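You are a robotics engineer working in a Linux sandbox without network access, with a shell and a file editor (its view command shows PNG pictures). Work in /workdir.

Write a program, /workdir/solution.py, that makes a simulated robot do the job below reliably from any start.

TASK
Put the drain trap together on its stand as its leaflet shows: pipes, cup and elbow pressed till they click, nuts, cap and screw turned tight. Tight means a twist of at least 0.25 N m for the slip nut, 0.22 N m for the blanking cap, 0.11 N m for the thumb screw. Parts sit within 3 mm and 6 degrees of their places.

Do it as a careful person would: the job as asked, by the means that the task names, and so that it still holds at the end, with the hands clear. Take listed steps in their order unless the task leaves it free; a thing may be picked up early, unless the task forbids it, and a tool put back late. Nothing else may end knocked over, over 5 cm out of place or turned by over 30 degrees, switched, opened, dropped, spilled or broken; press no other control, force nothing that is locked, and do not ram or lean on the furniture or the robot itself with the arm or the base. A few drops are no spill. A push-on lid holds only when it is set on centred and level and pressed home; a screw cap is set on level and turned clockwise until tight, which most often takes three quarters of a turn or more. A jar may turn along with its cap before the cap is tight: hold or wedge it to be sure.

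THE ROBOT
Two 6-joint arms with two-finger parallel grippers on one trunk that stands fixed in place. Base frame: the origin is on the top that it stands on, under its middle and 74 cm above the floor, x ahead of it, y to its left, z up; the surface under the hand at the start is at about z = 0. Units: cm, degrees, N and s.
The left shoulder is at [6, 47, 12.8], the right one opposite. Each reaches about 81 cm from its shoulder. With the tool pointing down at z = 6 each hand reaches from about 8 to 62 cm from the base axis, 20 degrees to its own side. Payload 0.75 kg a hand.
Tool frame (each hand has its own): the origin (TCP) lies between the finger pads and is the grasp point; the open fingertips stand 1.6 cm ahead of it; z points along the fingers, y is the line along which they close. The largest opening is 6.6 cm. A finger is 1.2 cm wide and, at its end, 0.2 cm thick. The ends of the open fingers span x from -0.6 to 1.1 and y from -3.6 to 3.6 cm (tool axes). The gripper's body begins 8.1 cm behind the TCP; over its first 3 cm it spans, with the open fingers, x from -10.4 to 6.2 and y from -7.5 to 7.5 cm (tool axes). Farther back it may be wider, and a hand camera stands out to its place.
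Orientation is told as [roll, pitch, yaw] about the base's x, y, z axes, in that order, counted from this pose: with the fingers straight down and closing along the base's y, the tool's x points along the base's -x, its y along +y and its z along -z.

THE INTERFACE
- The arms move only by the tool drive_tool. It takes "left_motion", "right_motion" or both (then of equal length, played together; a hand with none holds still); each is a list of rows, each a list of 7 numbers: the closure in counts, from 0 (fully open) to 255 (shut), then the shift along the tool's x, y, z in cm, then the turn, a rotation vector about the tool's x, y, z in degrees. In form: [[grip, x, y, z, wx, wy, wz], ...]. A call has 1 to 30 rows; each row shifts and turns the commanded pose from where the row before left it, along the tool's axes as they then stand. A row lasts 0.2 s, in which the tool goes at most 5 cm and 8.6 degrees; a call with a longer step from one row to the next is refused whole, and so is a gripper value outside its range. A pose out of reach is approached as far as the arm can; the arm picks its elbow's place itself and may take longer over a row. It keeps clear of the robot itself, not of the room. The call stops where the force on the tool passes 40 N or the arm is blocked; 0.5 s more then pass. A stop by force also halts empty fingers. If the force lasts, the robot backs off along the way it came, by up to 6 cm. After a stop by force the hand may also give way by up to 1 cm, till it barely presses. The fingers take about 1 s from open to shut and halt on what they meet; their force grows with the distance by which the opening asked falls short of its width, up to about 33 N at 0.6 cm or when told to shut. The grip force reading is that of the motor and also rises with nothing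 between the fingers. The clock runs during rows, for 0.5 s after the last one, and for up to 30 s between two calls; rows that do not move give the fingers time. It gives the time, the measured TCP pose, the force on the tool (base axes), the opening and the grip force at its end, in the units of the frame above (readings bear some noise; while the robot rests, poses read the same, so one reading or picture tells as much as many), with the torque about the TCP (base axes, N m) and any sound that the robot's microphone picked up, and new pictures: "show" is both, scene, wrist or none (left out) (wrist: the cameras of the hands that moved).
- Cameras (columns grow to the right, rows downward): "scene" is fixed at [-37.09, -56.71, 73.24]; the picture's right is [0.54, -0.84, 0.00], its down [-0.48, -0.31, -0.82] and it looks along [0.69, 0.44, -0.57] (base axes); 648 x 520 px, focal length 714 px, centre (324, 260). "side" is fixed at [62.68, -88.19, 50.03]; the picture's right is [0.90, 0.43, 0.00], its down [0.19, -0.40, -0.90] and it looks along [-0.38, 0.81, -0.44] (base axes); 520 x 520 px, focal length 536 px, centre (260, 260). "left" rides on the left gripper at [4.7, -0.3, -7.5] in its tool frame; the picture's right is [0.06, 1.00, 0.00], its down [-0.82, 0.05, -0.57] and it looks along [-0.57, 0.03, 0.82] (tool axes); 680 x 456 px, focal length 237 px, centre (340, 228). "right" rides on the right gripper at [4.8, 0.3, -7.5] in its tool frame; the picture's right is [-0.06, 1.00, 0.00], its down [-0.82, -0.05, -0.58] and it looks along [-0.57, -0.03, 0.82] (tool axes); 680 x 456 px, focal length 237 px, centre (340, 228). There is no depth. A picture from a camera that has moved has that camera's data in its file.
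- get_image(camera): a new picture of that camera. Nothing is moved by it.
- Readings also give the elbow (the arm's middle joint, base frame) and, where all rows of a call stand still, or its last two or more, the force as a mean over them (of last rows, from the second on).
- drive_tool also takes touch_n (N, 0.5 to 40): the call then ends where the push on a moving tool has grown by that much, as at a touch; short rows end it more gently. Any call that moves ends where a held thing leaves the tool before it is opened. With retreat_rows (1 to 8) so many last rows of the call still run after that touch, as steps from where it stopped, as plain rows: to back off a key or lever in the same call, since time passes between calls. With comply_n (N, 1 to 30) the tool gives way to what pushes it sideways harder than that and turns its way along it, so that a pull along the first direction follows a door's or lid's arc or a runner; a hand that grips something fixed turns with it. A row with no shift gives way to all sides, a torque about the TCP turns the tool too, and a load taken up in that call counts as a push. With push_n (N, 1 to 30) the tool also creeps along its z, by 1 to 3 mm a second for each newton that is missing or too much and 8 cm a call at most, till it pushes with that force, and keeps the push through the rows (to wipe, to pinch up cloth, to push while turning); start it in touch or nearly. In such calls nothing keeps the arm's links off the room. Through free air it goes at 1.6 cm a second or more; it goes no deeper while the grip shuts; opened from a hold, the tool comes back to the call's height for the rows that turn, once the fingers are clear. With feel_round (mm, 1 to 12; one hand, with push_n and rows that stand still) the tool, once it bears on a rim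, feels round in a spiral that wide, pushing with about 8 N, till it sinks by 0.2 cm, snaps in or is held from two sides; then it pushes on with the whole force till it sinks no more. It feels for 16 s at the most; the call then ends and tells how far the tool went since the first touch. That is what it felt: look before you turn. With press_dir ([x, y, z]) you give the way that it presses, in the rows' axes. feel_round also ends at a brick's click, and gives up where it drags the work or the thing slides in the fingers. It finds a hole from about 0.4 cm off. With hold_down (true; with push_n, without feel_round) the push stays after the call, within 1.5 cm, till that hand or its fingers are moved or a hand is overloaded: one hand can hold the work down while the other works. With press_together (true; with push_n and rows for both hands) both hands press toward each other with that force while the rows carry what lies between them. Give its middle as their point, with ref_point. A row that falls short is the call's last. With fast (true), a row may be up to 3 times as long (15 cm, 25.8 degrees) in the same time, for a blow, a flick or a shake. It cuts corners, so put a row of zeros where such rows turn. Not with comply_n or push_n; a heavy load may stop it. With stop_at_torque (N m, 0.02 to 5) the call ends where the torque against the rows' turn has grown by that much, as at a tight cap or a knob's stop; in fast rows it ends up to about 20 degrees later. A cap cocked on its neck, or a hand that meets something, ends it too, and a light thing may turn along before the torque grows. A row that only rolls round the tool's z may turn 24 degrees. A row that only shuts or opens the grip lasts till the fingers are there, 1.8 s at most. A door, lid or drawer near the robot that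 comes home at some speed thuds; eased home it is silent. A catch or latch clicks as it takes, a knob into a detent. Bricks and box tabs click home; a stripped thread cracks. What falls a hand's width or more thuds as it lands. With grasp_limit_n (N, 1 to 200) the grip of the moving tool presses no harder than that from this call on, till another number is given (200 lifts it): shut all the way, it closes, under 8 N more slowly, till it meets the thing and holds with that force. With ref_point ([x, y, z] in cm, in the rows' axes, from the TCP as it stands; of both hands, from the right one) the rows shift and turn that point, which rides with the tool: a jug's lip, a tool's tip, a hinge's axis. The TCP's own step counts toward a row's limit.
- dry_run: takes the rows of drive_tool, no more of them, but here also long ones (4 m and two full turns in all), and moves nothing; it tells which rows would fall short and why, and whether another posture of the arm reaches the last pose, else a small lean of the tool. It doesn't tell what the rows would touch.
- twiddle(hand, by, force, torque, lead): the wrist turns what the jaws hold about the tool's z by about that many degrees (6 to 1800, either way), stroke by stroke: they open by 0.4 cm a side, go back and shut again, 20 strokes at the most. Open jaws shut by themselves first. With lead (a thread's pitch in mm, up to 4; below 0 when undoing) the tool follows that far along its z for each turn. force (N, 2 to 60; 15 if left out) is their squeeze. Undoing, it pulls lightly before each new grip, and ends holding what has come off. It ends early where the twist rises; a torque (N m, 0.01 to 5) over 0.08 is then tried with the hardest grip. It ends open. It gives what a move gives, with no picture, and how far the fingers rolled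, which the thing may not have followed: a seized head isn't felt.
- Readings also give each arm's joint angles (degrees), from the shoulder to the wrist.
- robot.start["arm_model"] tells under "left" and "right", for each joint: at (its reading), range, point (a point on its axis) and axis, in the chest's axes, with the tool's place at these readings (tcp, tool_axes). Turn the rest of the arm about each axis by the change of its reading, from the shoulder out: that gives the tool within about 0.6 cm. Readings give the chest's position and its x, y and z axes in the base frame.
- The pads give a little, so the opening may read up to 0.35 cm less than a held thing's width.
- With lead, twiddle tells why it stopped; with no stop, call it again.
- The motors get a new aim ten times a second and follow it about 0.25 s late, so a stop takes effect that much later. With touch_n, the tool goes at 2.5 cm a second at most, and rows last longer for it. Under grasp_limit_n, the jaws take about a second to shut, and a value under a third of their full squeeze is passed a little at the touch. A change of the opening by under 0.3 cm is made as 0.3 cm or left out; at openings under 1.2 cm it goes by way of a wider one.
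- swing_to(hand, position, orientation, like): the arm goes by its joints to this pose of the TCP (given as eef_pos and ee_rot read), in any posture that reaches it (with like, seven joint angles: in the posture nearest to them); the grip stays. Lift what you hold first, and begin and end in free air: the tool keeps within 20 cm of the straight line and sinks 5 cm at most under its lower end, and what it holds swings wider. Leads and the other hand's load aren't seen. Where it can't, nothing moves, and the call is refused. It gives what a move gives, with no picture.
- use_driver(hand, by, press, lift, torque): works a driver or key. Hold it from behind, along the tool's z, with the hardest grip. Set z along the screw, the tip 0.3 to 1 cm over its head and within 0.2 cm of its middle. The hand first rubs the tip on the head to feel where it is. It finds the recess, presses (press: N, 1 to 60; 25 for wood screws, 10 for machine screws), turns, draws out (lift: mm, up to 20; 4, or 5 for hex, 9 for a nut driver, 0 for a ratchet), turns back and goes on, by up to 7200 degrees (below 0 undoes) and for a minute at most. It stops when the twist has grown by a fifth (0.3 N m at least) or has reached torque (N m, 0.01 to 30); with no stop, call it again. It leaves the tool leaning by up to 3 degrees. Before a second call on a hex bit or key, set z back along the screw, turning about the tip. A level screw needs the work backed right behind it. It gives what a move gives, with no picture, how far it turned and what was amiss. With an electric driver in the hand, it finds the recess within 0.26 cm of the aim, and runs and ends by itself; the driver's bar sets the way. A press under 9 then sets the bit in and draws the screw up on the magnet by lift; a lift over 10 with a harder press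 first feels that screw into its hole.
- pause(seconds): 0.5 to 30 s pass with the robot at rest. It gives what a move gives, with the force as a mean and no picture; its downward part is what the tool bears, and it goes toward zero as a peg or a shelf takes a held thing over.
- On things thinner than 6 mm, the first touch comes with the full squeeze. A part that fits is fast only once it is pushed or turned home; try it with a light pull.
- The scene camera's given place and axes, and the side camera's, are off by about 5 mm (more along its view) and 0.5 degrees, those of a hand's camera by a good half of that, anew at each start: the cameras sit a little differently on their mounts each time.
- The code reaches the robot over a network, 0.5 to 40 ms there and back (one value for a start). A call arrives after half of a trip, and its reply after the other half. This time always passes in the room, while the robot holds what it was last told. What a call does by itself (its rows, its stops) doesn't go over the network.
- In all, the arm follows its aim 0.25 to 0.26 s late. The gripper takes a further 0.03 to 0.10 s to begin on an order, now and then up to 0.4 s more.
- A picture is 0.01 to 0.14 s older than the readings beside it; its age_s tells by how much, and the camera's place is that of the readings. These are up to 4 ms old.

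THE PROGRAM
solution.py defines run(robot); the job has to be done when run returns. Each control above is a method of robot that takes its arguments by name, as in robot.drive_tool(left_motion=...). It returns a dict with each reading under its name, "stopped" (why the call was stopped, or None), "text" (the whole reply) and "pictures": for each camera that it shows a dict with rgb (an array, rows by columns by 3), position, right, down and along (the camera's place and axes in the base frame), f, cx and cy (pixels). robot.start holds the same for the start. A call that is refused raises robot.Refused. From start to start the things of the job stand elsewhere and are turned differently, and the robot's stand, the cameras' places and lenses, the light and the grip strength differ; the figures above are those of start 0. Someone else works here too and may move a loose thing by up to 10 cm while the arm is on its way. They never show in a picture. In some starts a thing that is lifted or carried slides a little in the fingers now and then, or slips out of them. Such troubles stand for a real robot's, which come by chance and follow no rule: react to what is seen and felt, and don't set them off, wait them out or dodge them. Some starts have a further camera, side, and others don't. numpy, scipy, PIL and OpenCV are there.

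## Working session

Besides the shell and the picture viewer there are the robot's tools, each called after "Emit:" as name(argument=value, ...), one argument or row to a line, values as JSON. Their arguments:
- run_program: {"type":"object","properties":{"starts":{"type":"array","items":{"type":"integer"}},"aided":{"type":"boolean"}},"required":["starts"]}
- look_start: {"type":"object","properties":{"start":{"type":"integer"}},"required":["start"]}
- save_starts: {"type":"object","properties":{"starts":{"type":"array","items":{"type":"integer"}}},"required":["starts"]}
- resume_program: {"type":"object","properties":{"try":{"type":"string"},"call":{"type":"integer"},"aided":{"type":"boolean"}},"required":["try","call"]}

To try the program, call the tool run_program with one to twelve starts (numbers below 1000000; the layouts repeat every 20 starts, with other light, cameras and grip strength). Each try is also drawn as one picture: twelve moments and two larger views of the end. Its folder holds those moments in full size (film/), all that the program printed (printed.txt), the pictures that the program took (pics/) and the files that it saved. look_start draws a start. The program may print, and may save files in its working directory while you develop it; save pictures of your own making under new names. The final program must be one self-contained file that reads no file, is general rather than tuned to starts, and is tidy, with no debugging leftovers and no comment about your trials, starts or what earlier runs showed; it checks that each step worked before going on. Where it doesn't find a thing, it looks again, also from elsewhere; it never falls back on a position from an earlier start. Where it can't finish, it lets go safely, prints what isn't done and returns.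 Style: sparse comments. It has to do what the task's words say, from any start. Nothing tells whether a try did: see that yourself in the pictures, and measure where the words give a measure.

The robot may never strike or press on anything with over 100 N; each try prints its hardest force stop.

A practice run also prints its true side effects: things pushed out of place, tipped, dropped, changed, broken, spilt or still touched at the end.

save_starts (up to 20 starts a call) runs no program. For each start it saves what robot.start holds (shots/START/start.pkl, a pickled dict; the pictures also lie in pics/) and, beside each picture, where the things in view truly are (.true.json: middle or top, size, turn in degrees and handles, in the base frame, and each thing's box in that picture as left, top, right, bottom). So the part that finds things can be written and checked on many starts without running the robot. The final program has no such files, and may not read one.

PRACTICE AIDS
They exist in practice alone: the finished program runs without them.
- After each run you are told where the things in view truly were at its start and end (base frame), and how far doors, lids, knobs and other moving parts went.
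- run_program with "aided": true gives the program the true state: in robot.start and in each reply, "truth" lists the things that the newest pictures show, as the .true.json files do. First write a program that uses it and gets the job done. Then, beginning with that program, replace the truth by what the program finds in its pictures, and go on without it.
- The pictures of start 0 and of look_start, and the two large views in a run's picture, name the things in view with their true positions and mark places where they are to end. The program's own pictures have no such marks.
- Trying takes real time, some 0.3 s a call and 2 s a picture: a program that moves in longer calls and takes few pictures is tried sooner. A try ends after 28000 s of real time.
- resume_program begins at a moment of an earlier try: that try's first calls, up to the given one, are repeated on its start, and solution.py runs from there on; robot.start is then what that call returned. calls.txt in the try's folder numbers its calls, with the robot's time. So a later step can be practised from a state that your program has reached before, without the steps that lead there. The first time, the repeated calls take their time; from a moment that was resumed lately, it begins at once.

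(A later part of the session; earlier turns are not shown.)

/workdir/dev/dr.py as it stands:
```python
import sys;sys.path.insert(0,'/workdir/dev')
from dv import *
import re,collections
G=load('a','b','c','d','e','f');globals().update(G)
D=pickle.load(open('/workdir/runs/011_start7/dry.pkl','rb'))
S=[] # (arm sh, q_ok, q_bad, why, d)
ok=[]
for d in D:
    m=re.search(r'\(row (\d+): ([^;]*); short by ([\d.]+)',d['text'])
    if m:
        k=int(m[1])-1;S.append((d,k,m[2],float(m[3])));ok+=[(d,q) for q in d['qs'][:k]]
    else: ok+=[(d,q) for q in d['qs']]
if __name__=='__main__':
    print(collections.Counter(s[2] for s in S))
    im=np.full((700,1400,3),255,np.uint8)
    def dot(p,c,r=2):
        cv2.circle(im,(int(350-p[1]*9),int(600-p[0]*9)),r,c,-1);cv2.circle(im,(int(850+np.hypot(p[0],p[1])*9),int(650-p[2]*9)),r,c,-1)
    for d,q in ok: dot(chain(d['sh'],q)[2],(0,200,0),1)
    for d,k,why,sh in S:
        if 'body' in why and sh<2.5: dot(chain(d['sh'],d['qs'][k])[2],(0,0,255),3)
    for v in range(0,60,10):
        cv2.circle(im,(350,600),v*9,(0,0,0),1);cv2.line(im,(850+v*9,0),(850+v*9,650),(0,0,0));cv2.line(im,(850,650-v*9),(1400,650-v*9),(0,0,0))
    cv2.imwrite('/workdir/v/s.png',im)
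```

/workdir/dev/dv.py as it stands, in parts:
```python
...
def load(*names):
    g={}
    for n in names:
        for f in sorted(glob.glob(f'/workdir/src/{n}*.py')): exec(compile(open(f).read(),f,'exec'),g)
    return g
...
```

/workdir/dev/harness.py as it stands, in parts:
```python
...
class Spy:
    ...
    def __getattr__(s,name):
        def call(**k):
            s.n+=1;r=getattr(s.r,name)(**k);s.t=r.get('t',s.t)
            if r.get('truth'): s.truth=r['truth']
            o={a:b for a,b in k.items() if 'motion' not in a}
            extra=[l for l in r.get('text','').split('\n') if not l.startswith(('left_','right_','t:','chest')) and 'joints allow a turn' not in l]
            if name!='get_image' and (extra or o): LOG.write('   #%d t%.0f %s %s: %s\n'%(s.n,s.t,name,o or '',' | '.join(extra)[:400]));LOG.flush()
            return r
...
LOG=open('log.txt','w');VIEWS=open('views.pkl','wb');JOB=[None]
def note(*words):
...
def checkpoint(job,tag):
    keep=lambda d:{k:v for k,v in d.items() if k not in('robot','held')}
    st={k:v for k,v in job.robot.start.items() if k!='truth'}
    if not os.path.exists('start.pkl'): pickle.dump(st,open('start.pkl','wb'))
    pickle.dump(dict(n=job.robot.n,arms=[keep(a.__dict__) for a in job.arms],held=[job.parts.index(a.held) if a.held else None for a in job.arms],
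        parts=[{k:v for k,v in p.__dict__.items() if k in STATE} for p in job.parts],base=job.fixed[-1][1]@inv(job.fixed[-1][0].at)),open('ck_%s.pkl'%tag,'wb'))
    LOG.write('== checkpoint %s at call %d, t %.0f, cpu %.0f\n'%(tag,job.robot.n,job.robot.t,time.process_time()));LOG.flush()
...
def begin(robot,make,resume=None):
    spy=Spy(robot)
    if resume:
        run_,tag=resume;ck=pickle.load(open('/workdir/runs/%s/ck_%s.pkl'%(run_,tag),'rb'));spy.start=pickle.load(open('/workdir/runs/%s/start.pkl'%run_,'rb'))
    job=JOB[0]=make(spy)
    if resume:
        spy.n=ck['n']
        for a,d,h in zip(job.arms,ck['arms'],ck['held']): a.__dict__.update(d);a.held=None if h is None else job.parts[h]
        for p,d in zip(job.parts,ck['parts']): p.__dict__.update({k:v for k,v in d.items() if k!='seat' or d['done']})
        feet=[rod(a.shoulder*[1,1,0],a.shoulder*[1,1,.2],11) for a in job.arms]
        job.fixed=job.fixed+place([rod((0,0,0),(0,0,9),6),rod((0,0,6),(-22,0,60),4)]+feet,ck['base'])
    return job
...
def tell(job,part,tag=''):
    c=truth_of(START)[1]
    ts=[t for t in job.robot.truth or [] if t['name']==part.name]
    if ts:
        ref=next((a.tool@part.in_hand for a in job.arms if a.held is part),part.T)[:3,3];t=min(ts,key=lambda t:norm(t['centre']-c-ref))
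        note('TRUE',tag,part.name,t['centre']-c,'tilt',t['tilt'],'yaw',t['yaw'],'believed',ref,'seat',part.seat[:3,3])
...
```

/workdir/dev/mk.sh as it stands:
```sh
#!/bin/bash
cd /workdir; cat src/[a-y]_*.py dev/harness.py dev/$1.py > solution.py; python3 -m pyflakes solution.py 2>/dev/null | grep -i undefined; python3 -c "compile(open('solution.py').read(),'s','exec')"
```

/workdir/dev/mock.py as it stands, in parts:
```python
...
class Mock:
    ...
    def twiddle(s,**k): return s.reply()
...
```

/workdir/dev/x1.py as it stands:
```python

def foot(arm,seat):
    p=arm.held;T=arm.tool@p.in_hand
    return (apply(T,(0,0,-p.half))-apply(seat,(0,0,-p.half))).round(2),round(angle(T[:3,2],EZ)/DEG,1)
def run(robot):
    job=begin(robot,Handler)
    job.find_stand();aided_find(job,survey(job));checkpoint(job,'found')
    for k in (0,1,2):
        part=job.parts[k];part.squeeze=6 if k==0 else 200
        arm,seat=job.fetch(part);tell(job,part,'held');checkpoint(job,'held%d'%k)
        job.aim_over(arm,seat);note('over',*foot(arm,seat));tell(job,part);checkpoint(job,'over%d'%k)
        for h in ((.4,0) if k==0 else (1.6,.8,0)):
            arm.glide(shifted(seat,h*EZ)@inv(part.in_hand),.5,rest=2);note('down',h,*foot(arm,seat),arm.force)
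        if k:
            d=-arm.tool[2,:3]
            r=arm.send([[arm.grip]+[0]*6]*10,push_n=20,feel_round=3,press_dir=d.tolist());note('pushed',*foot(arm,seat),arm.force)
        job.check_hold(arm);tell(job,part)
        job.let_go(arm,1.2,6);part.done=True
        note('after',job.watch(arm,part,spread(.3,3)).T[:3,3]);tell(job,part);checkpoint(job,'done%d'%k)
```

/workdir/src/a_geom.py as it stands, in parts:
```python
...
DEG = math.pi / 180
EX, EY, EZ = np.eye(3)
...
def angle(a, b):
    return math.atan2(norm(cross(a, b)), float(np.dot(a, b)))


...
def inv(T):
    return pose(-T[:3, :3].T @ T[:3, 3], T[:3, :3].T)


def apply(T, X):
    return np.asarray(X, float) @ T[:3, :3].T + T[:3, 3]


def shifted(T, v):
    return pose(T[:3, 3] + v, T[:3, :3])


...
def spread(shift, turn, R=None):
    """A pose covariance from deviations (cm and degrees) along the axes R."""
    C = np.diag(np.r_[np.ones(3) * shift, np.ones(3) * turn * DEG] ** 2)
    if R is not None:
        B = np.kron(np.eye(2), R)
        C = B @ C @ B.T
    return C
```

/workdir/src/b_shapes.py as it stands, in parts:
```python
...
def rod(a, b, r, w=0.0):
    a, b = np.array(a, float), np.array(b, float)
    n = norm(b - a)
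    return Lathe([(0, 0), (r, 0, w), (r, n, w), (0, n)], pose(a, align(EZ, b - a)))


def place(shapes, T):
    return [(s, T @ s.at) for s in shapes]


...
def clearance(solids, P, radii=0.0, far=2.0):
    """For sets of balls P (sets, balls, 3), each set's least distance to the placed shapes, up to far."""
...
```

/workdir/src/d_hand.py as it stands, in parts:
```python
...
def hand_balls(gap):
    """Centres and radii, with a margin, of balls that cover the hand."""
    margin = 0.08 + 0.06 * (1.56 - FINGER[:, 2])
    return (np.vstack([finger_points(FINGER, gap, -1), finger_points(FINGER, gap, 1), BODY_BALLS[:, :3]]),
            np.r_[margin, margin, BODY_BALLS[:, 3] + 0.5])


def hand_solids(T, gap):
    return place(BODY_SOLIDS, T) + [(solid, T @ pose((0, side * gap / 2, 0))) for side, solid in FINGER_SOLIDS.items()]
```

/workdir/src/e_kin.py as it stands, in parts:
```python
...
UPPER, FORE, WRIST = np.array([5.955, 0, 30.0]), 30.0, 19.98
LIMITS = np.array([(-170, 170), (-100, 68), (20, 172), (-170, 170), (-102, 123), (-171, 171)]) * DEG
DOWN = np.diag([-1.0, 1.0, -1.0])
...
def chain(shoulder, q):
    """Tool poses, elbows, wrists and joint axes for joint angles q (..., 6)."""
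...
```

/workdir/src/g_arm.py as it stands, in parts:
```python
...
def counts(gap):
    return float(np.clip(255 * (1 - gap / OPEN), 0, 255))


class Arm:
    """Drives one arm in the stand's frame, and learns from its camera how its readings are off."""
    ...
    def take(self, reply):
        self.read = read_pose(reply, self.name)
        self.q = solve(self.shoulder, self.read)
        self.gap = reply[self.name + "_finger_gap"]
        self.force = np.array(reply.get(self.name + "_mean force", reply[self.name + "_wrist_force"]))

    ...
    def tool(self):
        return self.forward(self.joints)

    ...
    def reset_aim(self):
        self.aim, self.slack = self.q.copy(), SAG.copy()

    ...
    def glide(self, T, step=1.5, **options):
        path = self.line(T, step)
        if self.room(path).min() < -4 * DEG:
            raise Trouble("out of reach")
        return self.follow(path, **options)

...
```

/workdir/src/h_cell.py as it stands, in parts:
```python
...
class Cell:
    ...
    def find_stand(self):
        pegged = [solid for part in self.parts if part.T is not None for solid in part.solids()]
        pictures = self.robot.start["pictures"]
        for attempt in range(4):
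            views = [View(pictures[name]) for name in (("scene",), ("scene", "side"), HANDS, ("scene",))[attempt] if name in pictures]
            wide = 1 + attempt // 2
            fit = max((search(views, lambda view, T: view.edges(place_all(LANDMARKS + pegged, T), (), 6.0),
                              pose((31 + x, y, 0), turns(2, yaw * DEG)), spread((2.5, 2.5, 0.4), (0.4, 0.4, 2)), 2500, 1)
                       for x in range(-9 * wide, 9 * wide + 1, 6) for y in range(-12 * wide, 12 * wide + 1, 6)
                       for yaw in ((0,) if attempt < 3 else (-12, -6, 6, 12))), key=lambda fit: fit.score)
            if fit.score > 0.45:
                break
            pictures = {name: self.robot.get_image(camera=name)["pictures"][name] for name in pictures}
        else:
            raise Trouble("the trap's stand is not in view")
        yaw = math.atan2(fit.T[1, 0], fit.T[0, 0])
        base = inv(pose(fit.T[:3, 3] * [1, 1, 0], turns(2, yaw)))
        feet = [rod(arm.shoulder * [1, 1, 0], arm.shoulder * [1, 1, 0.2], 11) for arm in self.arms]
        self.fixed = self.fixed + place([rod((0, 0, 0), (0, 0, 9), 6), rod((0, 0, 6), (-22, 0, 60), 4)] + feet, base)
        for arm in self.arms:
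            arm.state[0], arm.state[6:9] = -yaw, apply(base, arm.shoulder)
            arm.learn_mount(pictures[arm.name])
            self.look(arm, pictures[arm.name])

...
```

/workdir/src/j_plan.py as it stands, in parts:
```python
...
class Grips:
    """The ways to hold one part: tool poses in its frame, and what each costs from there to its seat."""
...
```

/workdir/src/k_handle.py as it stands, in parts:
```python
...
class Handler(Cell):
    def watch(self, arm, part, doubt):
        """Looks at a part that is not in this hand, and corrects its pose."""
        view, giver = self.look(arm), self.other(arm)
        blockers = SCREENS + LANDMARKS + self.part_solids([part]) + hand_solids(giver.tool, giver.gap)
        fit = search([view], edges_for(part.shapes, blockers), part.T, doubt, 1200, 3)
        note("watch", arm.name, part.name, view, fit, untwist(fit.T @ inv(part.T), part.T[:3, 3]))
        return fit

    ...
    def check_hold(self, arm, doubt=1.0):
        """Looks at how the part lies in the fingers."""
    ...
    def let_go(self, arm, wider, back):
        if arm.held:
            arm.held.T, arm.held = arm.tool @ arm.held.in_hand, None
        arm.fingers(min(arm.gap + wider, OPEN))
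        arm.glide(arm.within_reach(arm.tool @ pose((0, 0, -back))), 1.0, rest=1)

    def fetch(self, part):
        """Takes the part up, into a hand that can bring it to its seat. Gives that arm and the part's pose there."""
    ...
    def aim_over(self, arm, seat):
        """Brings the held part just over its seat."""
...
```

View /workdir/v/s.png

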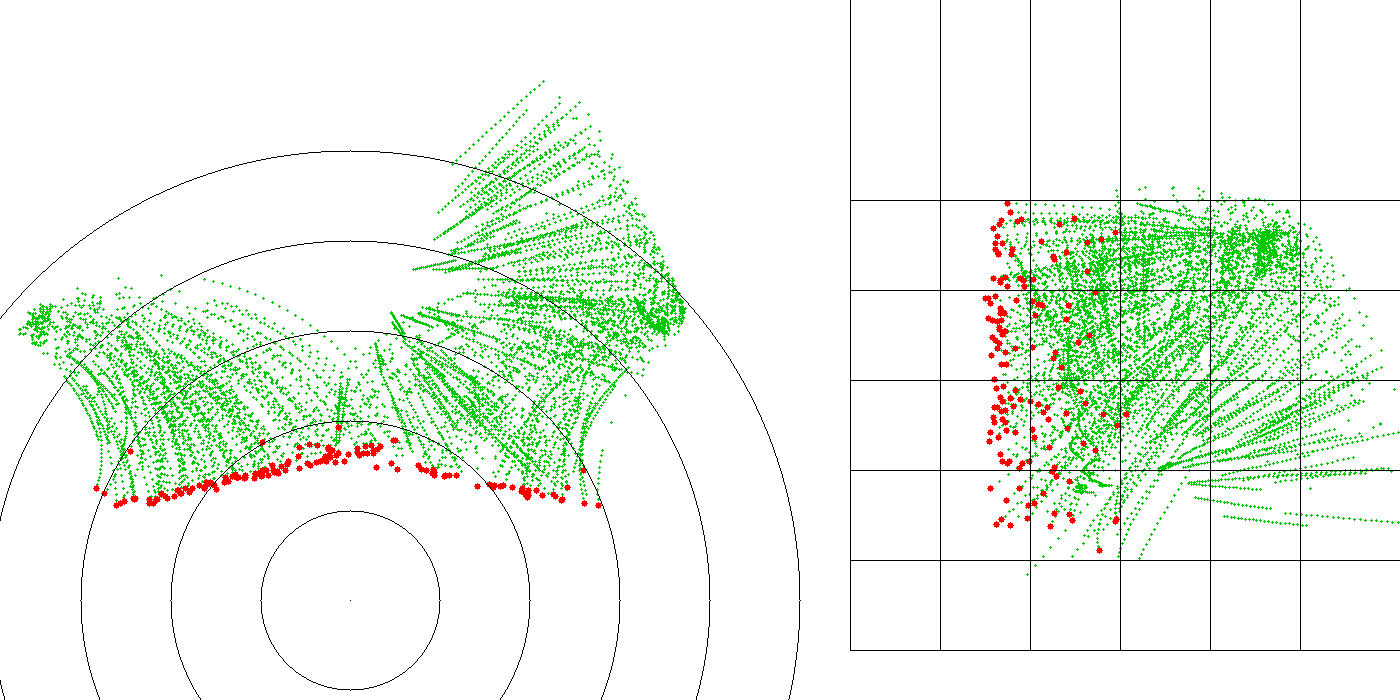

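```bash
cd /workdir; cat > dev/dr2.py <<'E'
from dr import *
rows=[]
for d,k,why,sh in S:
    if 'body' in why and k>0: rows.append(np.r_[d['qs'][k-1][0]/DEG,d['qs'][k]/DEG,sh,chain(d['sh'],d['qs'][k])[0][:3,3]])
rows=np.array(rows);a=np.abs(rows[:,1])
print('ok pan max',max(abs(q[0]) for d,q in ok)/DEG, np.percentile(a,[0,2,5,10,25,50,75]))
print(rows[np.argsort(a)[:14]].round(1))
print('ok pans',np.sort(np.abs(rows[:,0]))[-40:].round(1))
def dist(d,q):
    To,eo,wo,_=chain(np.array([6,47,12.8]),d['other']);T,e,w,_=chain(d['sh'],q)
    so=hand_solids(To,d['ogap']);c,r=hand_balls(d['gap']);r=r-np.r_[np.zeros(80),np.full(len(r)-80,.5)]
    P=apply(T,c)[None]
    return clearance(so[-2:],P[:,:80],0,30)[0],clearance(so[:-2],P[:,:80],0,30)[0],clearance(so[-2:],P[:,80:],r[80:],30)[0],clearance(so[:-2],P[:,80:],r[80:],30)[0],angle(T[:3,2],To[:3,2])/DEG
print('ff fb bf bb angle')
for d,k,why,sh in S:
    if 'other' in why: print(k,np.round(dist(d,d['qs'][k-1]),1),np.round(dist(d,d['qs'][k]),1),sh)
A=np.array([dist(d,q) for d,q in ok if d['tag']=='arm' and np.abs(q-d['qs'][-1]).max()<.3])
print(np.percentile(A,[0,1,5,20],axis=0))
E
cd dev; python3 dr2.py
```

```text
ok pan max 77.69671141878571 [65.13  73.648 76.86  77.099 77.492 77.999 80.06 ]
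[[ -64.   -65.1   10.8  142.7   16.5   63.9   68.8    0.3   16.3   37.    -1.2]
 [  67.    68.3  -13.1  141.1   -8.9  101.4 -117.1    0.5   11.6  -41.    12.1]
 [ -70.3  -71.3  -20.5  144.6   17.4   90.9  -69.6    0.4   14.5   40.4   10.6]
 [ -71.7  -72.9   18.7  108.9  -58.9   57.9 -115.2    0.7    4.5    2.5    7.6]
 [ -72.6  -73.7    5.5  151.3   38.9  103.7   41.5    0.4   19.1   45.8   12.9]
 [ -72.6  -73.9   32.6   85.7  -48.6   88.4    4.2    1.3    3.2    2.7    8.8]
 [  72.7   74.    -6.6  141.5    8.1  108.4   41.4    0.6    5.1  -40.5   13.3]
 [ -74.9  -76.4   24.   100.2  -28.7   66.   -20.2    0.4    6.9    5.9    3.1]
 [ -75.5  -76.8   12.    65.    44.8   34.6  -52.7    0.4   27.3   -8.7   43.5]
 [  75.2   76.8  -29.7  110.9   43.1  105.3  -82.2    0.5   -3.   -27.6   31.7]
 [ -75.4  -76.9   -1.4   94.5  -55.6   68.8  125.2    0.3    0.5    2.8   30.4]
 [  75.6   76.9  -16.9  105.2  -54.7   69.7  -11.2    0.4   28.7  -17.2   33.5]
 [  75.4   76.9  -17.9  125.3  -79.5   82.4   57.3    0.3   31.   -25.6   30. ]
 [ -75.6  -76.9    8.    94.1   75.6   67.2  -93.7    0.5   33.8    6.2   29.3]]
ok pans [76.5 76.5 76.5 76.5 76.6 76.6 76.6 76.6 76.7 76.7 76.7 76.7 76.8 76.8 76.8 76.8 76.8 76.8 76.8 76.9 76.9 76.9 76.9 76.9 76.9 76.9 76.9 76.9 77.  77.  77.  77.  77.1
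 77.1 77.1 77.1 77.4 77.5 77.7 77.7]
ff fb bf bb angle
14 [ 0.  -1.   4.  -2.  37.2] [ 0.  -1.   4.  -2.  37.2] 0.3
21 [ 0.   0.   2.  -4.  41.7] [ 0.   0.   2.  -4.  41.7] 0.7
24 [ 0.   0.   1.  -1.  52.3] [ 0.   1.   0.  -2.  52.3] 0.9
21 [ 0.  -1.   0.  -4.  37.3] [ 0.  -1.   0.  -3.  37.3] 0.6
5 [ 8.   5.   4.   0.  33.8] [ 2.   1.   0.  -2.  45.5] 7.3
27 [ 0.   0.   0.  -2.  60.6] [ 0.   0.   0.  -2.  60.6] 0.4
22 [ 0.   0.   2.  -2.  49.7] [ 0.   1.   2.  -2.  49.7] 0.3
4 [13.  12.   9.   0.  27.2] [ 6.  7.  1.  0. 41.] 2.7
20 [ 0.   1.   1.  -2.  54.4] [ 0.   1.   0.  -1.  54.4] 0.5
24 [ 0.   0.   2.  -3.  50.7] [ 0.   0.   2.  -2.  50.7] 0.9
26 [-1.   1.  -1.  -2.  56.8] [ 0.   1.  -1.  -2.  56.8] 0.8
5 [ 5.   6.  -3.  -1.  35.2] [ 0.   0.   0.  -3.  45.6] 5.6
22 [ 0.  -1.   0.  -2.  42.5] [ 0.   0.   0.  -2.  42.5] 0.3
4 [12.   9.   3.   2.  43.8] [ 5.   4.   0.  -1.  55.4] 0.5
5 [ 3.   0.   2.   0.  40.6] [ 0.  -1.  -1.  -4.  49.4] 5.4
14 [ 0.  -1.   4.  -1.  41.1] [-1.  -1.   4.  -2.  41.1] 0.3
5 [ 4.   1.  -2.  -3.  45.1] [ 0.  -1.   0.  -3.  54.8] 5.0
16 [ 0. -1.  2.  0. 42.] [ 0. -1.  2.  0. 42.] 0.7
14 [ 0. -1.  7. -2. 18.] [ 0. -1.  6. -2. 18.] 0.7
6 [ 6.   2.  11.   2.  14.9] [ 4.   0.  10.   0.  17.7] 1.6
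8 [ 4.   0.   7.   2.  39.4] [ 3.   0.   7.   2.  39.4] 0.8
13 [ 0.   0.   3.   0.  39.1] [ 0.   0.   2.   0.  39.1] 0.5
5 [ 6.  3.  4.  2. 29.] [ 2.   0.   3.   0.  35.6] 0.8
6 [ 4.   0.   4.   0.  29.1] [ 1.  -1.   5.   1.  34.6] 6.5
23 [ 0.   1.   3.   0.  56.6] [ 0.   2.   2.   0.  56.6] 0.7
11 [ 1.  1.  7. -1. 28.] [ 0.  1.  6. -2. 28.] 0.9
4 [14.  11.   4.   2.  25.2] [ 9.   6.   3.  -2.  32.2] 2.3
11 [ 0.  -1.   4.   1.  37.1] [ 0.  -1.   4.   0.  37.1] 0.8
6 [ 5.   1.   5.   1.  28.9] [ 2.   0.   6.   0.  34.3] 5.3
19 [ 0.   0.   3.   0.  46.7] [ 0.   0.   3.   0.  46.7] 0.6
5 [ 5.   1.   2.   1.  34.1] [ 0.  -1.   2.  -3.  41.5] 1.7
5 [ 5.   4.   0.  -3.  48.6] [ 0.  0.  0. -3. 59.] 7.3
4 [13.  10.   5.   2.  31.6] [ 7.   5.   2.  -2.  40.4] 0.9
22 [ 0.  0.  2.  0. 51.] [ 0.  0.  2.  0. 51.] 0.6
5 [ 4.   2.   2.   0.  34.3] [ 0.  0.  0. -4. 42.] 5.9
27 [ 0.   1.   0.   0.  64.2] [-1.   1.   0.   0.  64.2] 0.9
5 [ 5.   4.   1.  -1.  46.5] [ 0.   2.   0.  -2.  56.5] 6.1
28 [ 0.   1.  -2.  -2.  45.1] [ 0.   1.  -2.  -1.  45.1] 0.7
[[-1.    -2.    -2.    -5.    37.057]
 [ 0.    -1.    -1.    -4.    41.055]
 [ 0.     0.     0.    -2.    50.65 ]
 [ 0.     0.     2.     0.    63.296]]
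```

```bash
cd /workdir; python3 - <<'E'
import re
def sub(f,a,b):
    s=open(f).read();assert a in s,(f,a);open(f,'w').write(s.replace(a,b))
sub('src/e_kin.py',"[(-170, 170), (-100, 68), (20, 172),","[(-75, 75), (-100, 68), (20, 138),")
sub('src/j_plan.py',"far=3)","far=3.0)")
sub('src/h_cell.py',"rod((0, 0, 0), (0, 0, 9), 6)","rod((0, 0, 0), (0, 0, 12), 7)")
sub('dev/harness.py',"rod((0,0,0),(0,0,9),6)","rod((0,0,0),(0,0,12),7)")
open('dev/harness.py','a').write('''
MOVES=open('moves.pkl','wb');_follow=Arm.follow
def _logged(self,path,rest=0,**o):
    e=dict(arm=self.name,n=self.robot.n,q0=self.q.copy(),aim0=self.aim.copy(),slack=self.slack.copy(),path=np.asarray(path)-self.state[:6],rest=rest,o=o,t0=self.robot.t)
    r=_follow(self,path,rest,**o);e.update(q1=self.q.copy(),aim1=self.aim.copy(),t1=self.robot.t,stopped=r['stopped'],force=self.force);pickle.dump(e,MOVES);MOVES.flush();return r
Arm.follow=_logged
def guarded(f):
    def run(robot):
        try: f(robot)
        except Exception: t=traceback.format_exc();LOG.write(t[-900:]);LOG.flush();print(t.strip().split('\\n')[-1])
    return run
''')
sub('dev/x1.py',"def run(robot):","@guarded\ndef run(robot):")
E
dev/mk.sh x1
```

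```text
(no output)
```

Emit:
run_program(
  starts=[7,0,12],
  aided=true,
)

```text
start 7: the program ran to its end; ended at 216 s after 132 calls; force stops 0; side effects: none; picture: runs/012_start7/film.png
truly, at the start (base frame, cm): pipe seal middle [28.8, 22.5, 2.1], turned -90.0 degrees; pipe seal middle [28.8, -33.5, 2.1], turned -90.0 degrees; branch washer middle [28.8, -25.5, 2.0], turned -90.0 degrees; waste gasket middle [28.8, 14.5, 2.0], turned -90.0 degrees; waste flange middle [43.3, -4.4, 1.7], turned -171.0 degrees; strainer dome middle [44.8, -18.3, 2.8], turned 19.0 degrees; long pipe middle [53.3, 6.4, 2.4], turned -180.0 degrees; short pipe middle [43.8, 4.1, 2.4], turned 128.0 degrees; slip nut middle [33.2, 31.7, 1.0], turned -68.0 degrees; slip nut middle [42.3, -34.3, 1.9], turned 93.0 degrees; outlet elbow middle [53.8, -34.3, 1.7], turned -81.0 degrees; blanking cap middle [53.2, -25.6, 1.0], turned -178.0 degrees; waste cup middle [48.1, 19.3, 3.0], turned -54.0 degrees; thumb screw middle [53.0, -10.6, 0.9], turned 35.0 degrees; trap stand middle [32.3, -5.5, 5.9], turned -90.0 degrees; trap parts board middle [37.3, -5.5, 1.1], turned -90.0 degrees
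truly, at the end (base frame, cm): pipe seal middle [28.8, 22.5, 2.1], turned -90.0 degrees; pipe seal middle [28.8, -33.5, 2.1], turned -90.0 degrees; branch washer middle [32.4, 3.0, 9.7], turned 15.0 degrees; waste gasket middle [28.8, 14.5, 2.0], turned -90.0 degrees; waste flange middle [43.3, -4.4, 1.7], turned -171.0 degrees; strainer dome middle [44.8, -18.3, 2.8], turned 20.0 degrees; long pipe middle [32.3, -4.5, 13.0], turned -74.0 degrees; short pipe middle [32.3, -13.0, 12.0], turned -105.0 degrees; slip nut middle [33.2, 31.7, 1.0], turned -68.0 degrees; slip nut middle [42.3, -34.3, 1.9], turned 93.0 degrees; outlet elbow middle [53.8, -34.3, 1.7], turned -81.0 degrees; blanking cap middle [53.2, -25.6, 1.0], turned -178.0 degrees; waste cup middle [48.1, 19.3, 3.0], turned -54.0 degrees; thumb screw middle [53.0, -10.6, 0.9], turned 35.0 degrees; trap stand middle [32.3, -5.5, 5.9], turned -90.0 degrees; trap parts board middle [37.3, -5.5, 1.1], turned -90.0 degrees

start 0: the program ran to its end; ended at 69 s after 53 calls; force stops 0; side effects: none; picture: runs/012_start0/film.png
truly, at the start (base frame, cm): pipe seal middle [23.8, 22.5, 2.1], turned -90.0 degrees; pipe seal middle [23.8, -33.5, 2.1], turned -90.0 degrees; branch washer middle [23.8, -25.5, 2.0], turned -90.0 degrees; waste gasket middle [23.8, 14.5, 2.0], turned -90.0 degrees; waste flange middle [32.3, 14.5, 1.7], turned -90.0 degrees; strainer dome middle [48.9, -24.4, 1.4], turned -94.0 degrees; long pipe middle [35.7, -2.6, 2.5], turned -34.0 degrees; short pipe middle [41.0, -20.2, 2.4], turned 111.0 degrees; slip nut middle [26.9, 29.7, 1.6], turned -83.0 degrees; slip nut middle [37.6, -43.5, 1.0], turned 170.0 degrees; outlet elbow middle [36.3, -31.3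, 2.6], turned 111.0 degrees; blanking cap middle [47.3, 0.3, 1.0], turned 134.0 degrees; waste cup middle [51.1, 24.2, 3.2], turned -47.0 degrees; thumb screw middle [41.5, 5.9, 1.8], turned 85.0 degrees; trap stand middle [27.3, -5.5, 5.9], turned -90.0 degrees; trap parts board middle [32.3, -5.5, 1.1], turned -90.0 degrees
truly, at the end (base frame, cm): pipe seal middle [23.8, 22.5, 2.1], turned -90.0 degrees; pipe seal middle [23.8, -33.5, 2.1], turned -90.0 degrees; branch washer middle [27.3, 3.0, 9.6], turned 179.0 degrees; waste gasket middle [23.8, 14.5, 2.0], turned -90.0 degrees; waste flange middle [32.3, 14.5, 1.7], turned -90.0 degrees; strainer dome middle [48.9, -24.4, 1.4], turned -94.0 degrees; long pipe middle [35.7, -2.6, 2.5], turned -34.0 degrees; short pipe middle [41.0, -20.2, 2.4], turned 111.0 degrees; slip nut middle [26.9, 29.7, 1.6], turned -83.0 degrees; slip nut middle [37.6, -43.5, 1.0], turned 170.0 degrees; outlet elbow middle [36.3, -31.3, 2.6], turned 111.0 degrees; blanking cap middle [47.3, 0.3, 1.0], turned 134.0 degrees; waste cup middle [51.1, 24.2, 3.2], turned -47.0 degrees; thumb screw middle [41.5, 5.9, 1.8], turned 85.0 degrees; trap stand middle [27.3, -5.5, 5.9], turned -90.0 degrees; trap parts board middle [32.3, -5.5, 1.1], turned -90.0 degrees
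<run_path>.Trouble: the long pipe is not where it was

start 12: the program ran to its end; ended at 248 s after 151 calls; force stops 0; side effects: none; picture: runs/012_start12/film.png
truly, at the start (base frame, cm): pipe seal middle [28.8, 22.5, 2.1], turned -90.0 degrees; pipe seal middle [28.8, -33.5, 2.1], turned -90.0 degrees; branch washer middle [28.8, -25.5, 2.0], turned -90.0 degrees; waste gasket middle [28.8, 14.5, 2.0], turned -90.0 degrees; waste flange middle [36.0, 11.1, 1.7], turned 88.0 degrees; strainer dome middle [53.2, -11.9, 1.9], turned -11.0 degrees; long pipe middle [42.8, 11.0, 2.4], turned -168.0 degrees; short pipe middle [41.0, -6.1, 2.4], turned 155.0 degrees; slip nut middle [38.7, 25.5, 1.9], turned -73.0 degrees; slip nut middle [39.5, -37.3, 1.9], turned 93.0 degrees; outlet elbow middle [32.0, -42.9, 1.7], turned 160.0 degrees; blanking cap middle [41.4, 0.0, 1.9], turned -47.0 degrees; waste cup middle [48.0, 21.0, 3.0], turned -114.0 degrees; thumb screw middle [52.6, 8.8, 0.9], turned -24.0 degrees; trap stand middle [32.3, -5.5, 5.9], turned -90.0 degrees; trap parts board middle [37.3, -5.5, 1.1], turned -90.0 degrees
truly, at the end (base frame, cm): pipe seal middle [28.8, 22.5, 2.1], turned -90.0 degrees; pipe seal middle [28.8, -33.5, 2.1], turned -90.0 degrees; waste gasket middle [28.8, 14.5, 2.0], turned -90.0 degrees; waste flange middle [36.0, 11.1, 1.7], turned 88.0 degrees; strainer dome middle [53.2, -11.9, 1.9], turned -11.0 degrees; long pipe middle [32.3, -4.5, 13.0], turned 30.0 degrees; short pipe middle [32.3, -13.0, 12.0], turned -14.0 degrees; slip nut middle [38.7, 25.5, 1.9], turned -73.0 degrees; slip nut middle [39.5, -37.3, 1.9], turned 94.0 degrees; outlet elbow middle [32.0, -42.9, 1.7],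 turned 160.0 degrees; blanking cap middle [46.5, -1.7, 1.9], turned -46.0 degrees; waste cup middle [48.0, 21.0, 3.0], turned -114.0 degrees; thumb screw middle [52.6, 8.8, 0.9], turned -24.0 degrees; trap stand middle [32.3, -5.5, 5.9], turned -90.0 degrees; trap parts board middle [37.3, -5.5, 1.1], turned -90.0 degrees; filter leaflet middle [66.7, -7.0, 13.3], turned -90.0 degrees
```

```bash
cd /workdir; sed -n '/checkpoint done0/,$p' runs/012_start7/log.txt | grep -v "grasp_limit_n': 200}: $" | cut -c1-330; echo; sed -n '/checkpoint done0/,$p' runs/012_start12/log.txt | grep -v "grasp_limit_n': 200}: $"| grep -v -E "^#[0-9]+ (watch|hold)" | cut -c1-330;  grep "long pipe" runs/012_start0/log.txt
```

```text
== checkpoint done0 at call 47, t 61, cpu 3
#50 watch left long pipe sure 0.00 score 0.74 n150 [-0.09 -0.06  0.01] [-0.2  0.4  0.4]
#52 watch left long pipe sure 0.00 score 0.66 n158 [-0.02  0.02  0.01] [-0.   0.  -0.1]
#55 grab 0.11 3.06 3.20 F 32.6 0.1
#57 hold left long pipe sure 0.00 score 0.56 n118 [0.01 0.01 0.02] [0.1 0.2 0.4]
#59 hold left long pipe sure 0.64 score 0.53 n119 [-0.    0.    0.01] [-0.1  0.6 -0.2]
#61 watch right long pipe sure 0.60 score 0.63 n184 [-0.03  0.02 -0.16] [-3.1  0.2  1.2]
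#63 watch right long pipe sure 0.53 score 0.58 n214 [0.01 0.07 0.03] [0.  0.1 0.1]
#65 grab 0.09 3.08 3.20 F 32.9 33.6
#68 hold right long pipe sure 0.48 score 0.43 n186 [-0.16 -0.01 -0.02] [-0.4 -2.  -0. ]
#69 TRUE held long pipe [ 6.1 13.3  9.9] tilt 59 yaw 48.00 believed [ 6.19 13.61 10.03] seat [ 0.    1.07 13.05]
== checkpoint held1 at call 69, t 101, cpu 5
#72 hold right long pipe sure 0.65 score 0.52 n186 [0.   0.   0.01] [-0.2  0.  -0. ]
#77 hold right long pipe sure 0.64 score 0.50 n185 [ 0.06  0.01 -0.03] [-0.   0.6  0. ]
#81 over [ 0.   -0.08  2.53] 0.30
#81 TRUE  long pipe [ 0.   1.  15.7] tilt 2 yaw -74.00 believed [-0.01  1.   15.58] seat [ 0.    1.07 13.05]
== checkpoint over1 at call 81, t 120, cpu 5
#82 down 1.60 [-0.    0.15  1.92] 0.30 [5.81 9.93 2.98]
#83 down 0.80 [0.03 0.09 1.11] 0.40 [4.83 8.74 2.76]
#84 down 0 [ 0.04  0.03 -0.03] 0.40 [0.53 2.34 5.35]
   #85 t132 drive_tool {'push_n': 20, 'feel_round': 3, 'press_dir': [-0.02966797977909342, 0.00493422887007514, 0.9995476298612711]}: the right tool went since the first touch: [0.01, -0.13, -0.17] | heard: snap | stopped in row 10 (right hand): it sank and bears again, or is held from two sides; the commanded pose is now the me
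#85 pushed [ 0.16  0.03 -0.22] 1.80 [-0.82 -1.1  12.06]
#86 hold right long pipe sure 0.64 score 0.52 n179 [ 0.11 -0.01 -0.14] [ 1.7  2.2 -0. ]
#86 TRUE  long pipe [ 0.  1. 13.] tilt 0 yaw -74.00 believed [-0.01  1.13 12.91] seat [ 0.    1.07 13.05]
#89 watch right long pipe sure 0.62 score 0.56 n165 [-0.   -0.   -0.09] [ 0.1 -0.  -0. ]
#89 after [-0.01  1.13 12.82]
#89 TRUE  long pipe [ 0.  1. 13.] tilt 0 yaw -74.00 believed [-0.01  1.13 12.91] seat [ 0.    1.07 13.05]
== checkpoint done1 at call 89, t 135, cpu 6
#92 watch left short pipe sure 0.71 score 0.50 n230 [ 0.01  0.02 -0.04] [-2.9  0.7  0.1]
#94 watch left short pipe sure 0.80 score 0.51 n288 [0.02 0.06 0.04] [ 2.8 -0.7  0.1]
#99 grab 0.06 2.99 3.20 F 33.1 0.0
#101 hold left short pipe sure 0.71 score 0.56 n276 [-0.05  0.    0.07] [-0.  -0.   0.1]
#104 hold left short pipe sure 0.64 score 0.55 n272 [-0.22  0.01  0.25] [-0.   1.3  0.2]
#107 watch right short pipe sure 0.79 score 0.57 n195 [ 0.01  0.06 -0.23] [-0.8  0.9  0.6]
#109 watch right short pipe sure 0.00 score 0.51 n224 [-0.04  0.09 -0.16] [-0.6 -2.4 -1.6]
#113 grab 0.10 2.99 3.20 F 33.0 33.6
#116 hold right short pipe sure 0.80 score 0.52 n170 [-0.13 -0.01  0.04] [ 0.4 -0.9  0. ]
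#117 TRUE held short pipe [-8.3 16.   7.8] tilt 34 yaw 72.00 believed [-8.44 16.16  7.52] seat [ 0.   -7.46 12.05]
== checkpoint held2 at call 117, t 190, cpu 8
#120 hold right short pipe sure 0.47 score 0.48 n171 [-0.01 -0.01  0.01] [-0.2  0.1 -0. ]
#123 hold right short pipe sure 0.46 score 0.50 n171 [-0.01  0.    0.  ] [-0.1 -0.1 -0. ]
#124 over [0.03 0.05 2.51] 0.30
#124 TRUE  short pipe [-0.1 -7.4 14.7] tilt 2 yaw -105.00 believed [ 0.02 -7.41 14.56] seat [ 0.   -7.46 12.05]
== checkpoint over2 at call 124, t 205, cpu 8
#125 down 1.60 [-0.07  0.13  1.72] 0.10 [0.57 1.37 3.18]
#126 down 0.80 [ 0.04 -0.04  0.72] 0.10 [0.54 1.2  2.66]
#127 down 0 [ 0.02 -0.07 -0.02] 0.10 [1.01 0.3  2.65]
   #128 t213 drive_tool {'push_n': 20, 'feel_round': 3, 'press_dir': [-0.009770586451271854, -0.0020093612883764337, 0.9999502478161658]}: the right tool went since the first touch: [0.09, -0.03, -0.11] | heard: snap | stopped in row 10 (right hand): it sank and bears again, or is held from two sides; the commanded pose is now t
#128 pushed [ 0.15  0.01 -0.25] 0.80 [ 1.53  0.67 14.17]
#129 hold right short pipe sure 0.51 score 0.52 n174 [ 0.14  0.01 -0.13] [ 0.6  3.9 -0. ]
#129 TRUE  short pipe [ 0.  -7.5 12. ] tilt 0 yaw -105.00 believed [-0.02 -7.46 11.9 ] seat [ 0.   -7.46 12.05]
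#132 watch right short pipe sure 0.49 score 0.49 n156 [-0.08 -0.   -0.09] [-0.2  2.   0.1]
#132 after [-0.09 -7.46 11.8 ]
#132 TRUE  short pipe [ 0.  -7.5 12. ] tilt 0 yaw -105.00 believed [-0.02 -7.46 11.9 ] seat [ 0.   -7.46 12.05]
== checkpoint done2 at call 132, t 216, cpu 8

== checkpoint done0 at call 50, t 64, cpu 3
#60 grab 0.07 2.99 3.20 F 32.2 0.0
#71 grab 0.12 3.08 3.20 F 33.5 32.8
#75 TRUE held long pipe [ 9.  -6.6 11.5] tilt 57 yaw 100.00 believed [ 9.05 -6.3  11.41] seat [ 0.    1.07 13.05]
== checkpoint held1 at call 75, t 108, cpu 5
#86 over [-0.02 -0.05  2.42] 0.10
#86 TRUE  long pipe [-0.1  0.9 15.7] tilt 1 yaw 30.00 believed [-0.01  1.02 15.47] seat [ 0.    1.07 13.05]
== checkpoint over1 at call 86, t 124, cpu 5
#87 down 1.60 [0.   0.09 1.8 ] 0.20 [ 6.78 10.89  3.33]
#88 down 0.80 [ 0.07 -0.02  0.7 ] 0.20 [ 7.78 11.87  2.95]
#89 down 0 [0.04 0.09 0.04] 0.30 [5.09 7.77 2.68]
   #90 t138 drive_tool {'push_n': 20, 'feel_round': 3, 'press_dir': [-0.023889105755167138, -0.015042702825355114, 0.9996014344317072]}: the right tool went since the first touch: [0.1, -0.04, -0.22] | heard: snap | stopped in row 10 (right hand): it sank and bears again, or is held from two sides; the commanded pose is now the 
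#90 pushed [ 0.28  0.18 -0.4 ] 2.20 [ 0.18 -1.9  11.7 ]
#91 TRUE  long pipe [ 0.  1. 13.] tilt 0 yaw 30.00 believed [-0.05  1.09 12.86] seat [ 0.    1.07 13.05]
#94 after [-0.25  1.04 12.78]
#94 TRUE  long pipe [ 0.  1. 13.] tilt 0 yaw 30.00 believed [-0.05  1.09 12.86] seat [ 0.    1.07 13.05]
== checkpoint done1 at call 94, t 142, cpu 6
#104 grab 0.21 2.99 3.20 F 0.0 32.5
#118 grab 0.41 2.99 3.20 F 33.2 32.9
#131 grab 0.10 3.08 3.20 F 33.2 33.2
#135 TRUE held short pipe [10.5 -6.2 16.4] tilt 91 yaw -4.00 believed [10.6  -5.75 16.28] seat [ 0.   -7.46 12.05]
== checkpoint held2 at call 135, t 219, cpu 8
#143 over [-0.02  0.    2.35] 0.10
#143 TRUE  short pipe [-0.1 -7.5 14.6] tilt 4 yaw -15.00 believed [-0.03 -7.46 14.4 ] seat [ 0.   -7.46 12.05]
== checkpoint over2 at call 143, t 233, cpu 8
#144 down 1.60 [0.03 0.15 1.7 ] 0.30 [1.21 2.12 3.31]
#145 down 0.80 [0.03 0.2  1.54] 0.60 [-0.49  1.15 17.79]
#146 down 0 [-0.03  0.12 -0.06] 0.30 [1.72 3.6  9.64]
   #147 t245 drive_tool {'push_n': 20, 'feel_round': 3, 'press_dir': [0.01265692618525351, -0.005796372554363512, 0.9999030974473238]}: the right tool went since the first touch: [0.13, -0.08, -0.16] | heard: snap | stopped in row 10 (right hand): it sank and bears again, or is held from two sides; the commanded pose is now the 
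#147 pushed [ 0.1   0.09 -0.25] 1.00 [-1.14  0.77 11.7 ]
#148 TRUE  short pipe [ 0.  -7.5 12. ] tilt 0 yaw -14.00 believed [-0.01 -7.46 11.92] seat [ 0.   -7.46 12.05]
#151 after [-0.12 -7.47 11.69]
#151 TRUE  short pipe [ 0.  -7.5 12. ] tilt 0 yaw -14.00 believed [-0.01 -7.46 11.92] seat [ 0.   -7.46 12.05]
== checkpoint done2 at call 151, t 248, cpu 9
#22 found long pipe score 0.00 n0 0 [-1.2 -1.2  2.5] tilt 0.00 90
#51 watch right long pipe sure 0.60 score 0.24 n206 [-0.59 -0.52  0.04] [-8.7 -5.8  0.2]
#53 watch right long pipe sure 0.62 score 0.18 n208 [-0.11  0.23 -0.12] [-1.9 -2.3  0.1]
<run_path>.Trouble: the long pipe is not where it was
```

```bash
cd /workdir; python3 - <<'E'
def sub(f,a,b):
    s=open(f).read();assert a in s,(f,a);open(f,'w').write(s.replace(a,b))
sub('dev/harness.py',"o={a:b for a,b in k.items() if 'motion' not in a}","o={a:b for a,b in k.items() if 'motion' not in a and a not in('press_dir','grasp_limit_n')}")
sub('dev/harness.py',"' | '.join(extra)[:400]","' | '.join(extra).replace('; the commanded pose is now the measured one','')[:500]")
E
cat > dev/x3.py <<'E'

def foot(arm,seat):
    p=arm.held;T=arm.tool@p.in_hand
    return (apply(T,(0,0,-p.half))-apply(seat,(0,0,-p.half))).round(2),round(angle(T[:3,2],EZ)/DEG,1)
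def twid(job,arm,**k):
    q=arm.q.copy();z=arm.tool[:3,3]
    r=job.robot.twiddle(hand=arm.name,**k);arm.take(r);arm.reset_aim();arm.grip=counts(arm.gap)
    note('twiddled',(arm.q-q)/DEG,arm.tool[:3,3]-z,'gap',arm.gap,r[arm.name+'_torque'])
@guarded
def run(robot):
    job=begin(robot,Handler,('012_start7','done2'))
    for k in (3,4,5,6,7):
        part=job.parts[k];part.squeeze=4 if k in(4,5) else 200
        if k in(3,6,7): part.lean=3*DEG;part.offset=0
        arm,seat=job.fetch(part);tell(job,part,'held');checkpoint(job,'held%d'%k)
        job.aim_over(arm,seat);note('over',arm.name,*foot(arm,seat),arm.q/DEG);tell(job,part);checkpoint(job,'over%d'%k)
        for h in np.arange(part.lift-1.3,-.3,-.8):
            arm.glide(shifted(seat,h*EZ)@inv(part.in_hand),.5,rest=2);note('down',h,*foot(arm,seat),arm.force)
        job.check_hold(arm);tell(job,part);checkpoint(job,'down%d'%k)
        if k in(3,6,7):
            twid(job,arm,by=720,lead=2,torque=.3)
            part.T=arm.tool@part.in_hand;arm.held=None
            note('after',job.watch(arm,part,spread(.3,3)).T[:3,3]);tell(job,part)
        job.let_go(arm,1.2,part.lift+2);part.done=True
        note('after',job.watch(arm,part,spread(.3,3)).T[:3,3]);tell(job,part);checkpoint(job,'done%d'%k)
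E
dev/mk.sh x3
```

```text
(no output)
```

Emit:
resume_program(
  try="012_start7",
  call=132,
  aided=true,
)

```text
start 7: the program ran to its end; ended at 351 s after 67 calls; force stops 0; side effects: tp cap is still touched; picture: runs/013_start7/film.png
truly, at the start (base frame, cm): pipe seal middle [28.8, 22.5, 2.1], turned -90.0 degrees; pipe seal middle [28.8, -33.5, 2.1], turned -90.0 degrees; branch washer middle [28.8, -25.5, 2.0], turned -90.0 degrees; waste gasket middle [28.8, 14.5, 2.0], turned -90.0 degrees; waste flange middle [43.3, -4.4, 1.7], turned -171.0 degrees; strainer dome middle [44.8, -18.3, 2.8], turned 19.0 degrees; long pipe middle [53.3, 6.4, 2.4], turned -180.0 degrees; short pipe middle [43.8, 4.1, 2.4], turned 128.0 degrees; slip nut middle [33.2, 31.7, 1.0], turned -68.0 degrees; slip nut middle [42.3, -34.3, 1.9], turned 93.0 degrees; outlet elbow middle [53.8, -34.3, 1.7], turned -81.0 degrees; blanking cap middle [53.2, -25.6, 1.0], turned -178.0 degrees; waste cup middle [48.1, 19.3, 3.0], turned -54.0 degrees; thumb screw middle [53.0, -10.6, 0.9], turned 35.0 degrees; trap stand middle [32.3, -5.5, 5.9], turned -90.0 degrees; trap parts board middle [37.3, -5.5, 1.1], turned -90.0 degrees
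truly, at the end (base frame, cm): pipe seal middle [28.8, 22.5, 2.1], turned -90.0 degrees; pipe seal middle [28.8, -33.5, 2.1], turned -90.0 degrees; branch washer middle [32.4, 3.0, 9.7], turned 15.0 degrees; waste gasket middle [28.8, 14.5, 2.0], turned -90.0 degrees; waste flange middle [43.3, -4.4, 1.7], turned -171.0 degrees; strainer dome middle [44.8, -18.3, 2.8], turned 20.0 degrees; long pipe middle [32.3, -4.5, 13.0], turned -74.0 degrees; short pipe middle [32.3, -13.0, 12.0], turned -105.0 degrees; slip nut middle [33.2, 31.7, 1.0], turned -68.0 degrees; slip nut middle [42.3, -34.3, 1.9], turned 93.0 degrees; outlet elbow middle [53.8, -34.3, 1.7], turned -81.0 degrees; blanking cap middle [18.2, 2.5, 9.9], turned -32.0 degrees; waste cup middle [48.1, 19.3, 3.0], turned -54.0 degrees; thumb screw middle [53.0, -10.6, 0.9], turned 35.0 degrees; trap stand middle [32.3, -5.5, 5.9], turned -90.0 degrees; trap parts board middle [37.3, -5.5, 1.1], turned -90.0 degrees
<run_path>.Trouble: no grip brings the blanking cap to its place
```

```bash
cd /workdir; cat runs/013_start7/log.txt | cut -c1-250; cat > dev/ck.py <<'E'
"""offline job from a checkpoint"""
import sys,os;sys.path.insert(0,'/workdir/dev')
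from dv import *
G=load('a','b','c','d','e','f','g','h','i','j','k','l','m');globals().update(G)
class R0:
    def __init__(s,st): s.start=st
def job_at(run,tag,cls=None):
    run=glob.glob(f'/workdir/runs/{run}*')[0]
    ck=pickle.load(open(f'{run}/ck_{tag}.pkl','rb'));job=(cls or Handler)(R0(pickle.load(open(f'{run}/start.pkl','rb'))))
    for a,d,h in zip(job.arms,ck['arms'],ck['held']): a.__dict__.update(d);a.held=None if h is None else job.parts[h]
    for p,d in zip(job.parts,ck['parts']): p.__dict__.update({k:v for k,v in d.items() if k!='seat' or d['done']})
    feet=[rod(a.shoulder*[1,1,0],a.shoulder*[1,1,.2],11) for a in job.arms]
    job.fixed=job.fixed+place([rod((0,0,0),(0,0,12),7),rod((0,0,6),(-22,0,60),4)]+feet,ck['base'])
    return job
E
cd dev; python3 - <<'E'
from ck import *
job=job_at('012_start7','done2');p=job.parts[3];p.lean=3*DEG;p.offset=0
g=Grips(job,p)
for a in job.arms: print(a.name,g.seating[a].round(1),g.outlook[a].round(1))
print([round(angle(-T[:3,2],EZ)/DEG) for T in g.G])
E
```

```text
#135 watch right blanking cap sure 0.75 score 0.50 n110 [ 0.05 -0.    0.06] [0.6 2.6 0.1]
#137 watch right blanking cap sure 0.72 score 0.47 n136 [ 0.01 -0.    0.  ] [-0.6  0.1 -0. ]
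#139 grab 0.08 3.33 3.56 F 0.0 33.1
#141 hold right blanking cap sure 0.75 score 0.62 n85 [-0.18 -0.02  0.04] [-0.1  5.8  0. ]
#144 hold right blanking cap sure 0.58 score 0.63 n83 [ 0.02 -0.01  0.05] [ 0. -6.  0.]
#146 watch left blanking cap sure 0.63 score 0.68 n147 [-0.1   0.06  0.23] [-0.7  0.2 -0.1]
#148 watch left blanking cap sure 0.68 score 0.65 n172 [ 0.04 -0.08  0.04] [0.2 0.  0.1]
#153 grab 0.65 3.30 3.56 F 32.8 32.8
#156 hold left blanking cap sure 0.81 score 0.61 n144 [-0.15 -0.01  0.04] [0.  1.1 0.1]
#159 hold left blanking cap sure 0.67 score 0.54 n144 [-0.03 -0.01  0.03] [ 0.  -0.2  0.4]
#162 watch right blanking cap sure 0.64 score 0.64 n105 [-0.05  0.37  0.1 ] [1.4 1.4 1.2]
#164 watch right blanking cap sure 0.64 score 0.66 n127 [-0.    0.05  0.01] [ 0.6 -0.6 -0.8]
#166 grab 0.07 3.33 3.56 F 33.0 33.1
#169 hold right blanking cap sure 0.64 score 0.56 n84 [-0.06  0.01 -0.07] [-1.1  0.6 -0.1]
#173 hold right blanking cap sure 0.79 score 0.62 n84 [0.   0.   0.01] [-0.6 -0.1 -0.1]
#175 watch left blanking cap sure 0.63 score 0.48 n149 [-0.05  0.08 -0.05] [-2.5  2.3  0.1]
#177 watch left blanking cap sure 0.63 score 0.55 n174 [-0.08 -0.12 -0.07] [ 1.7 -1.3  0.1]
#179 grab 0.07 3.42 3.56 F 32.7 32.7
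#182 hold left blanking cap sure 0.71 score 0.60 n147 [-0.05  0.02  0.17] [-0.  -0.7 -0.2]
#186 hold left blanking cap sure 0.68 score 0.74 n147 [-0.01 -0.    0.01] [-0.   0.1  0.3]
#188 watch right blanking cap sure 0.00 score 0.56 n124 [-0.01  0.13 -0.19] [-0.3 -0.2 -0. ]
#190 watch right blanking cap sure 0.00 score 0.62 n156 [ 0.   -0.01 -0.04] [ 0.2 -0.1 -0.2]
#194 grab 0.12 3.40 3.56 F 32.1 33.1
#197 hold right blanking cap sure 0.00 score 0.58 n126 [-0.02 -0.01  0.06] [-0.7 -0.7 -0. ]
Traceback (most recent call last):
  File "solution.py", line 1346, in run
    try: f(robot)
         ~^^^^^^^
  File "solution.py", line 1363, in run
    arm,seat=job.fetch(part);tell(job,part,'held');checkpoint(job,'held%d'%k)
             ~~~~~~~~~^^^^^^
  File "solution.py", line 1242, in fetch
    raise Trouble("no grip brings the %s to its place" % part.name)
<run_path>.Trouble: no grip brings the blanking cap to its place
left [inf inf inf inf inf inf inf inf inf inf inf inf inf 0.2 inf inf inf inf inf inf inf inf inf inf inf inf] [4.4 4.4 inf inf inf inf inf 4.7 4.5 4.4 4.4 4.4 4.4 0.2 4.4 4.4 4.4 4.4 4.4 4.6 inf inf inf inf inf inf]
right [inf inf inf inf inf inf inf inf inf inf inf inf inf inf inf inf inf inf inf inf inf inf inf inf inf inf] [inf inf 2.3 2.3 2.3 2.3 2.3 2.4 inf inf inf inf inf inf inf inf inf inf inf 2.4 2.4 2.3 2.3 2.3 2.3 2.3]
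[7, 7, 165, 150, 135, 120, 105, 90, 75, 60, 45, 30, 15, 0, 15, 30, 45, 60, 75, 90, 105, 120, 135, 150, 165, 180]
```

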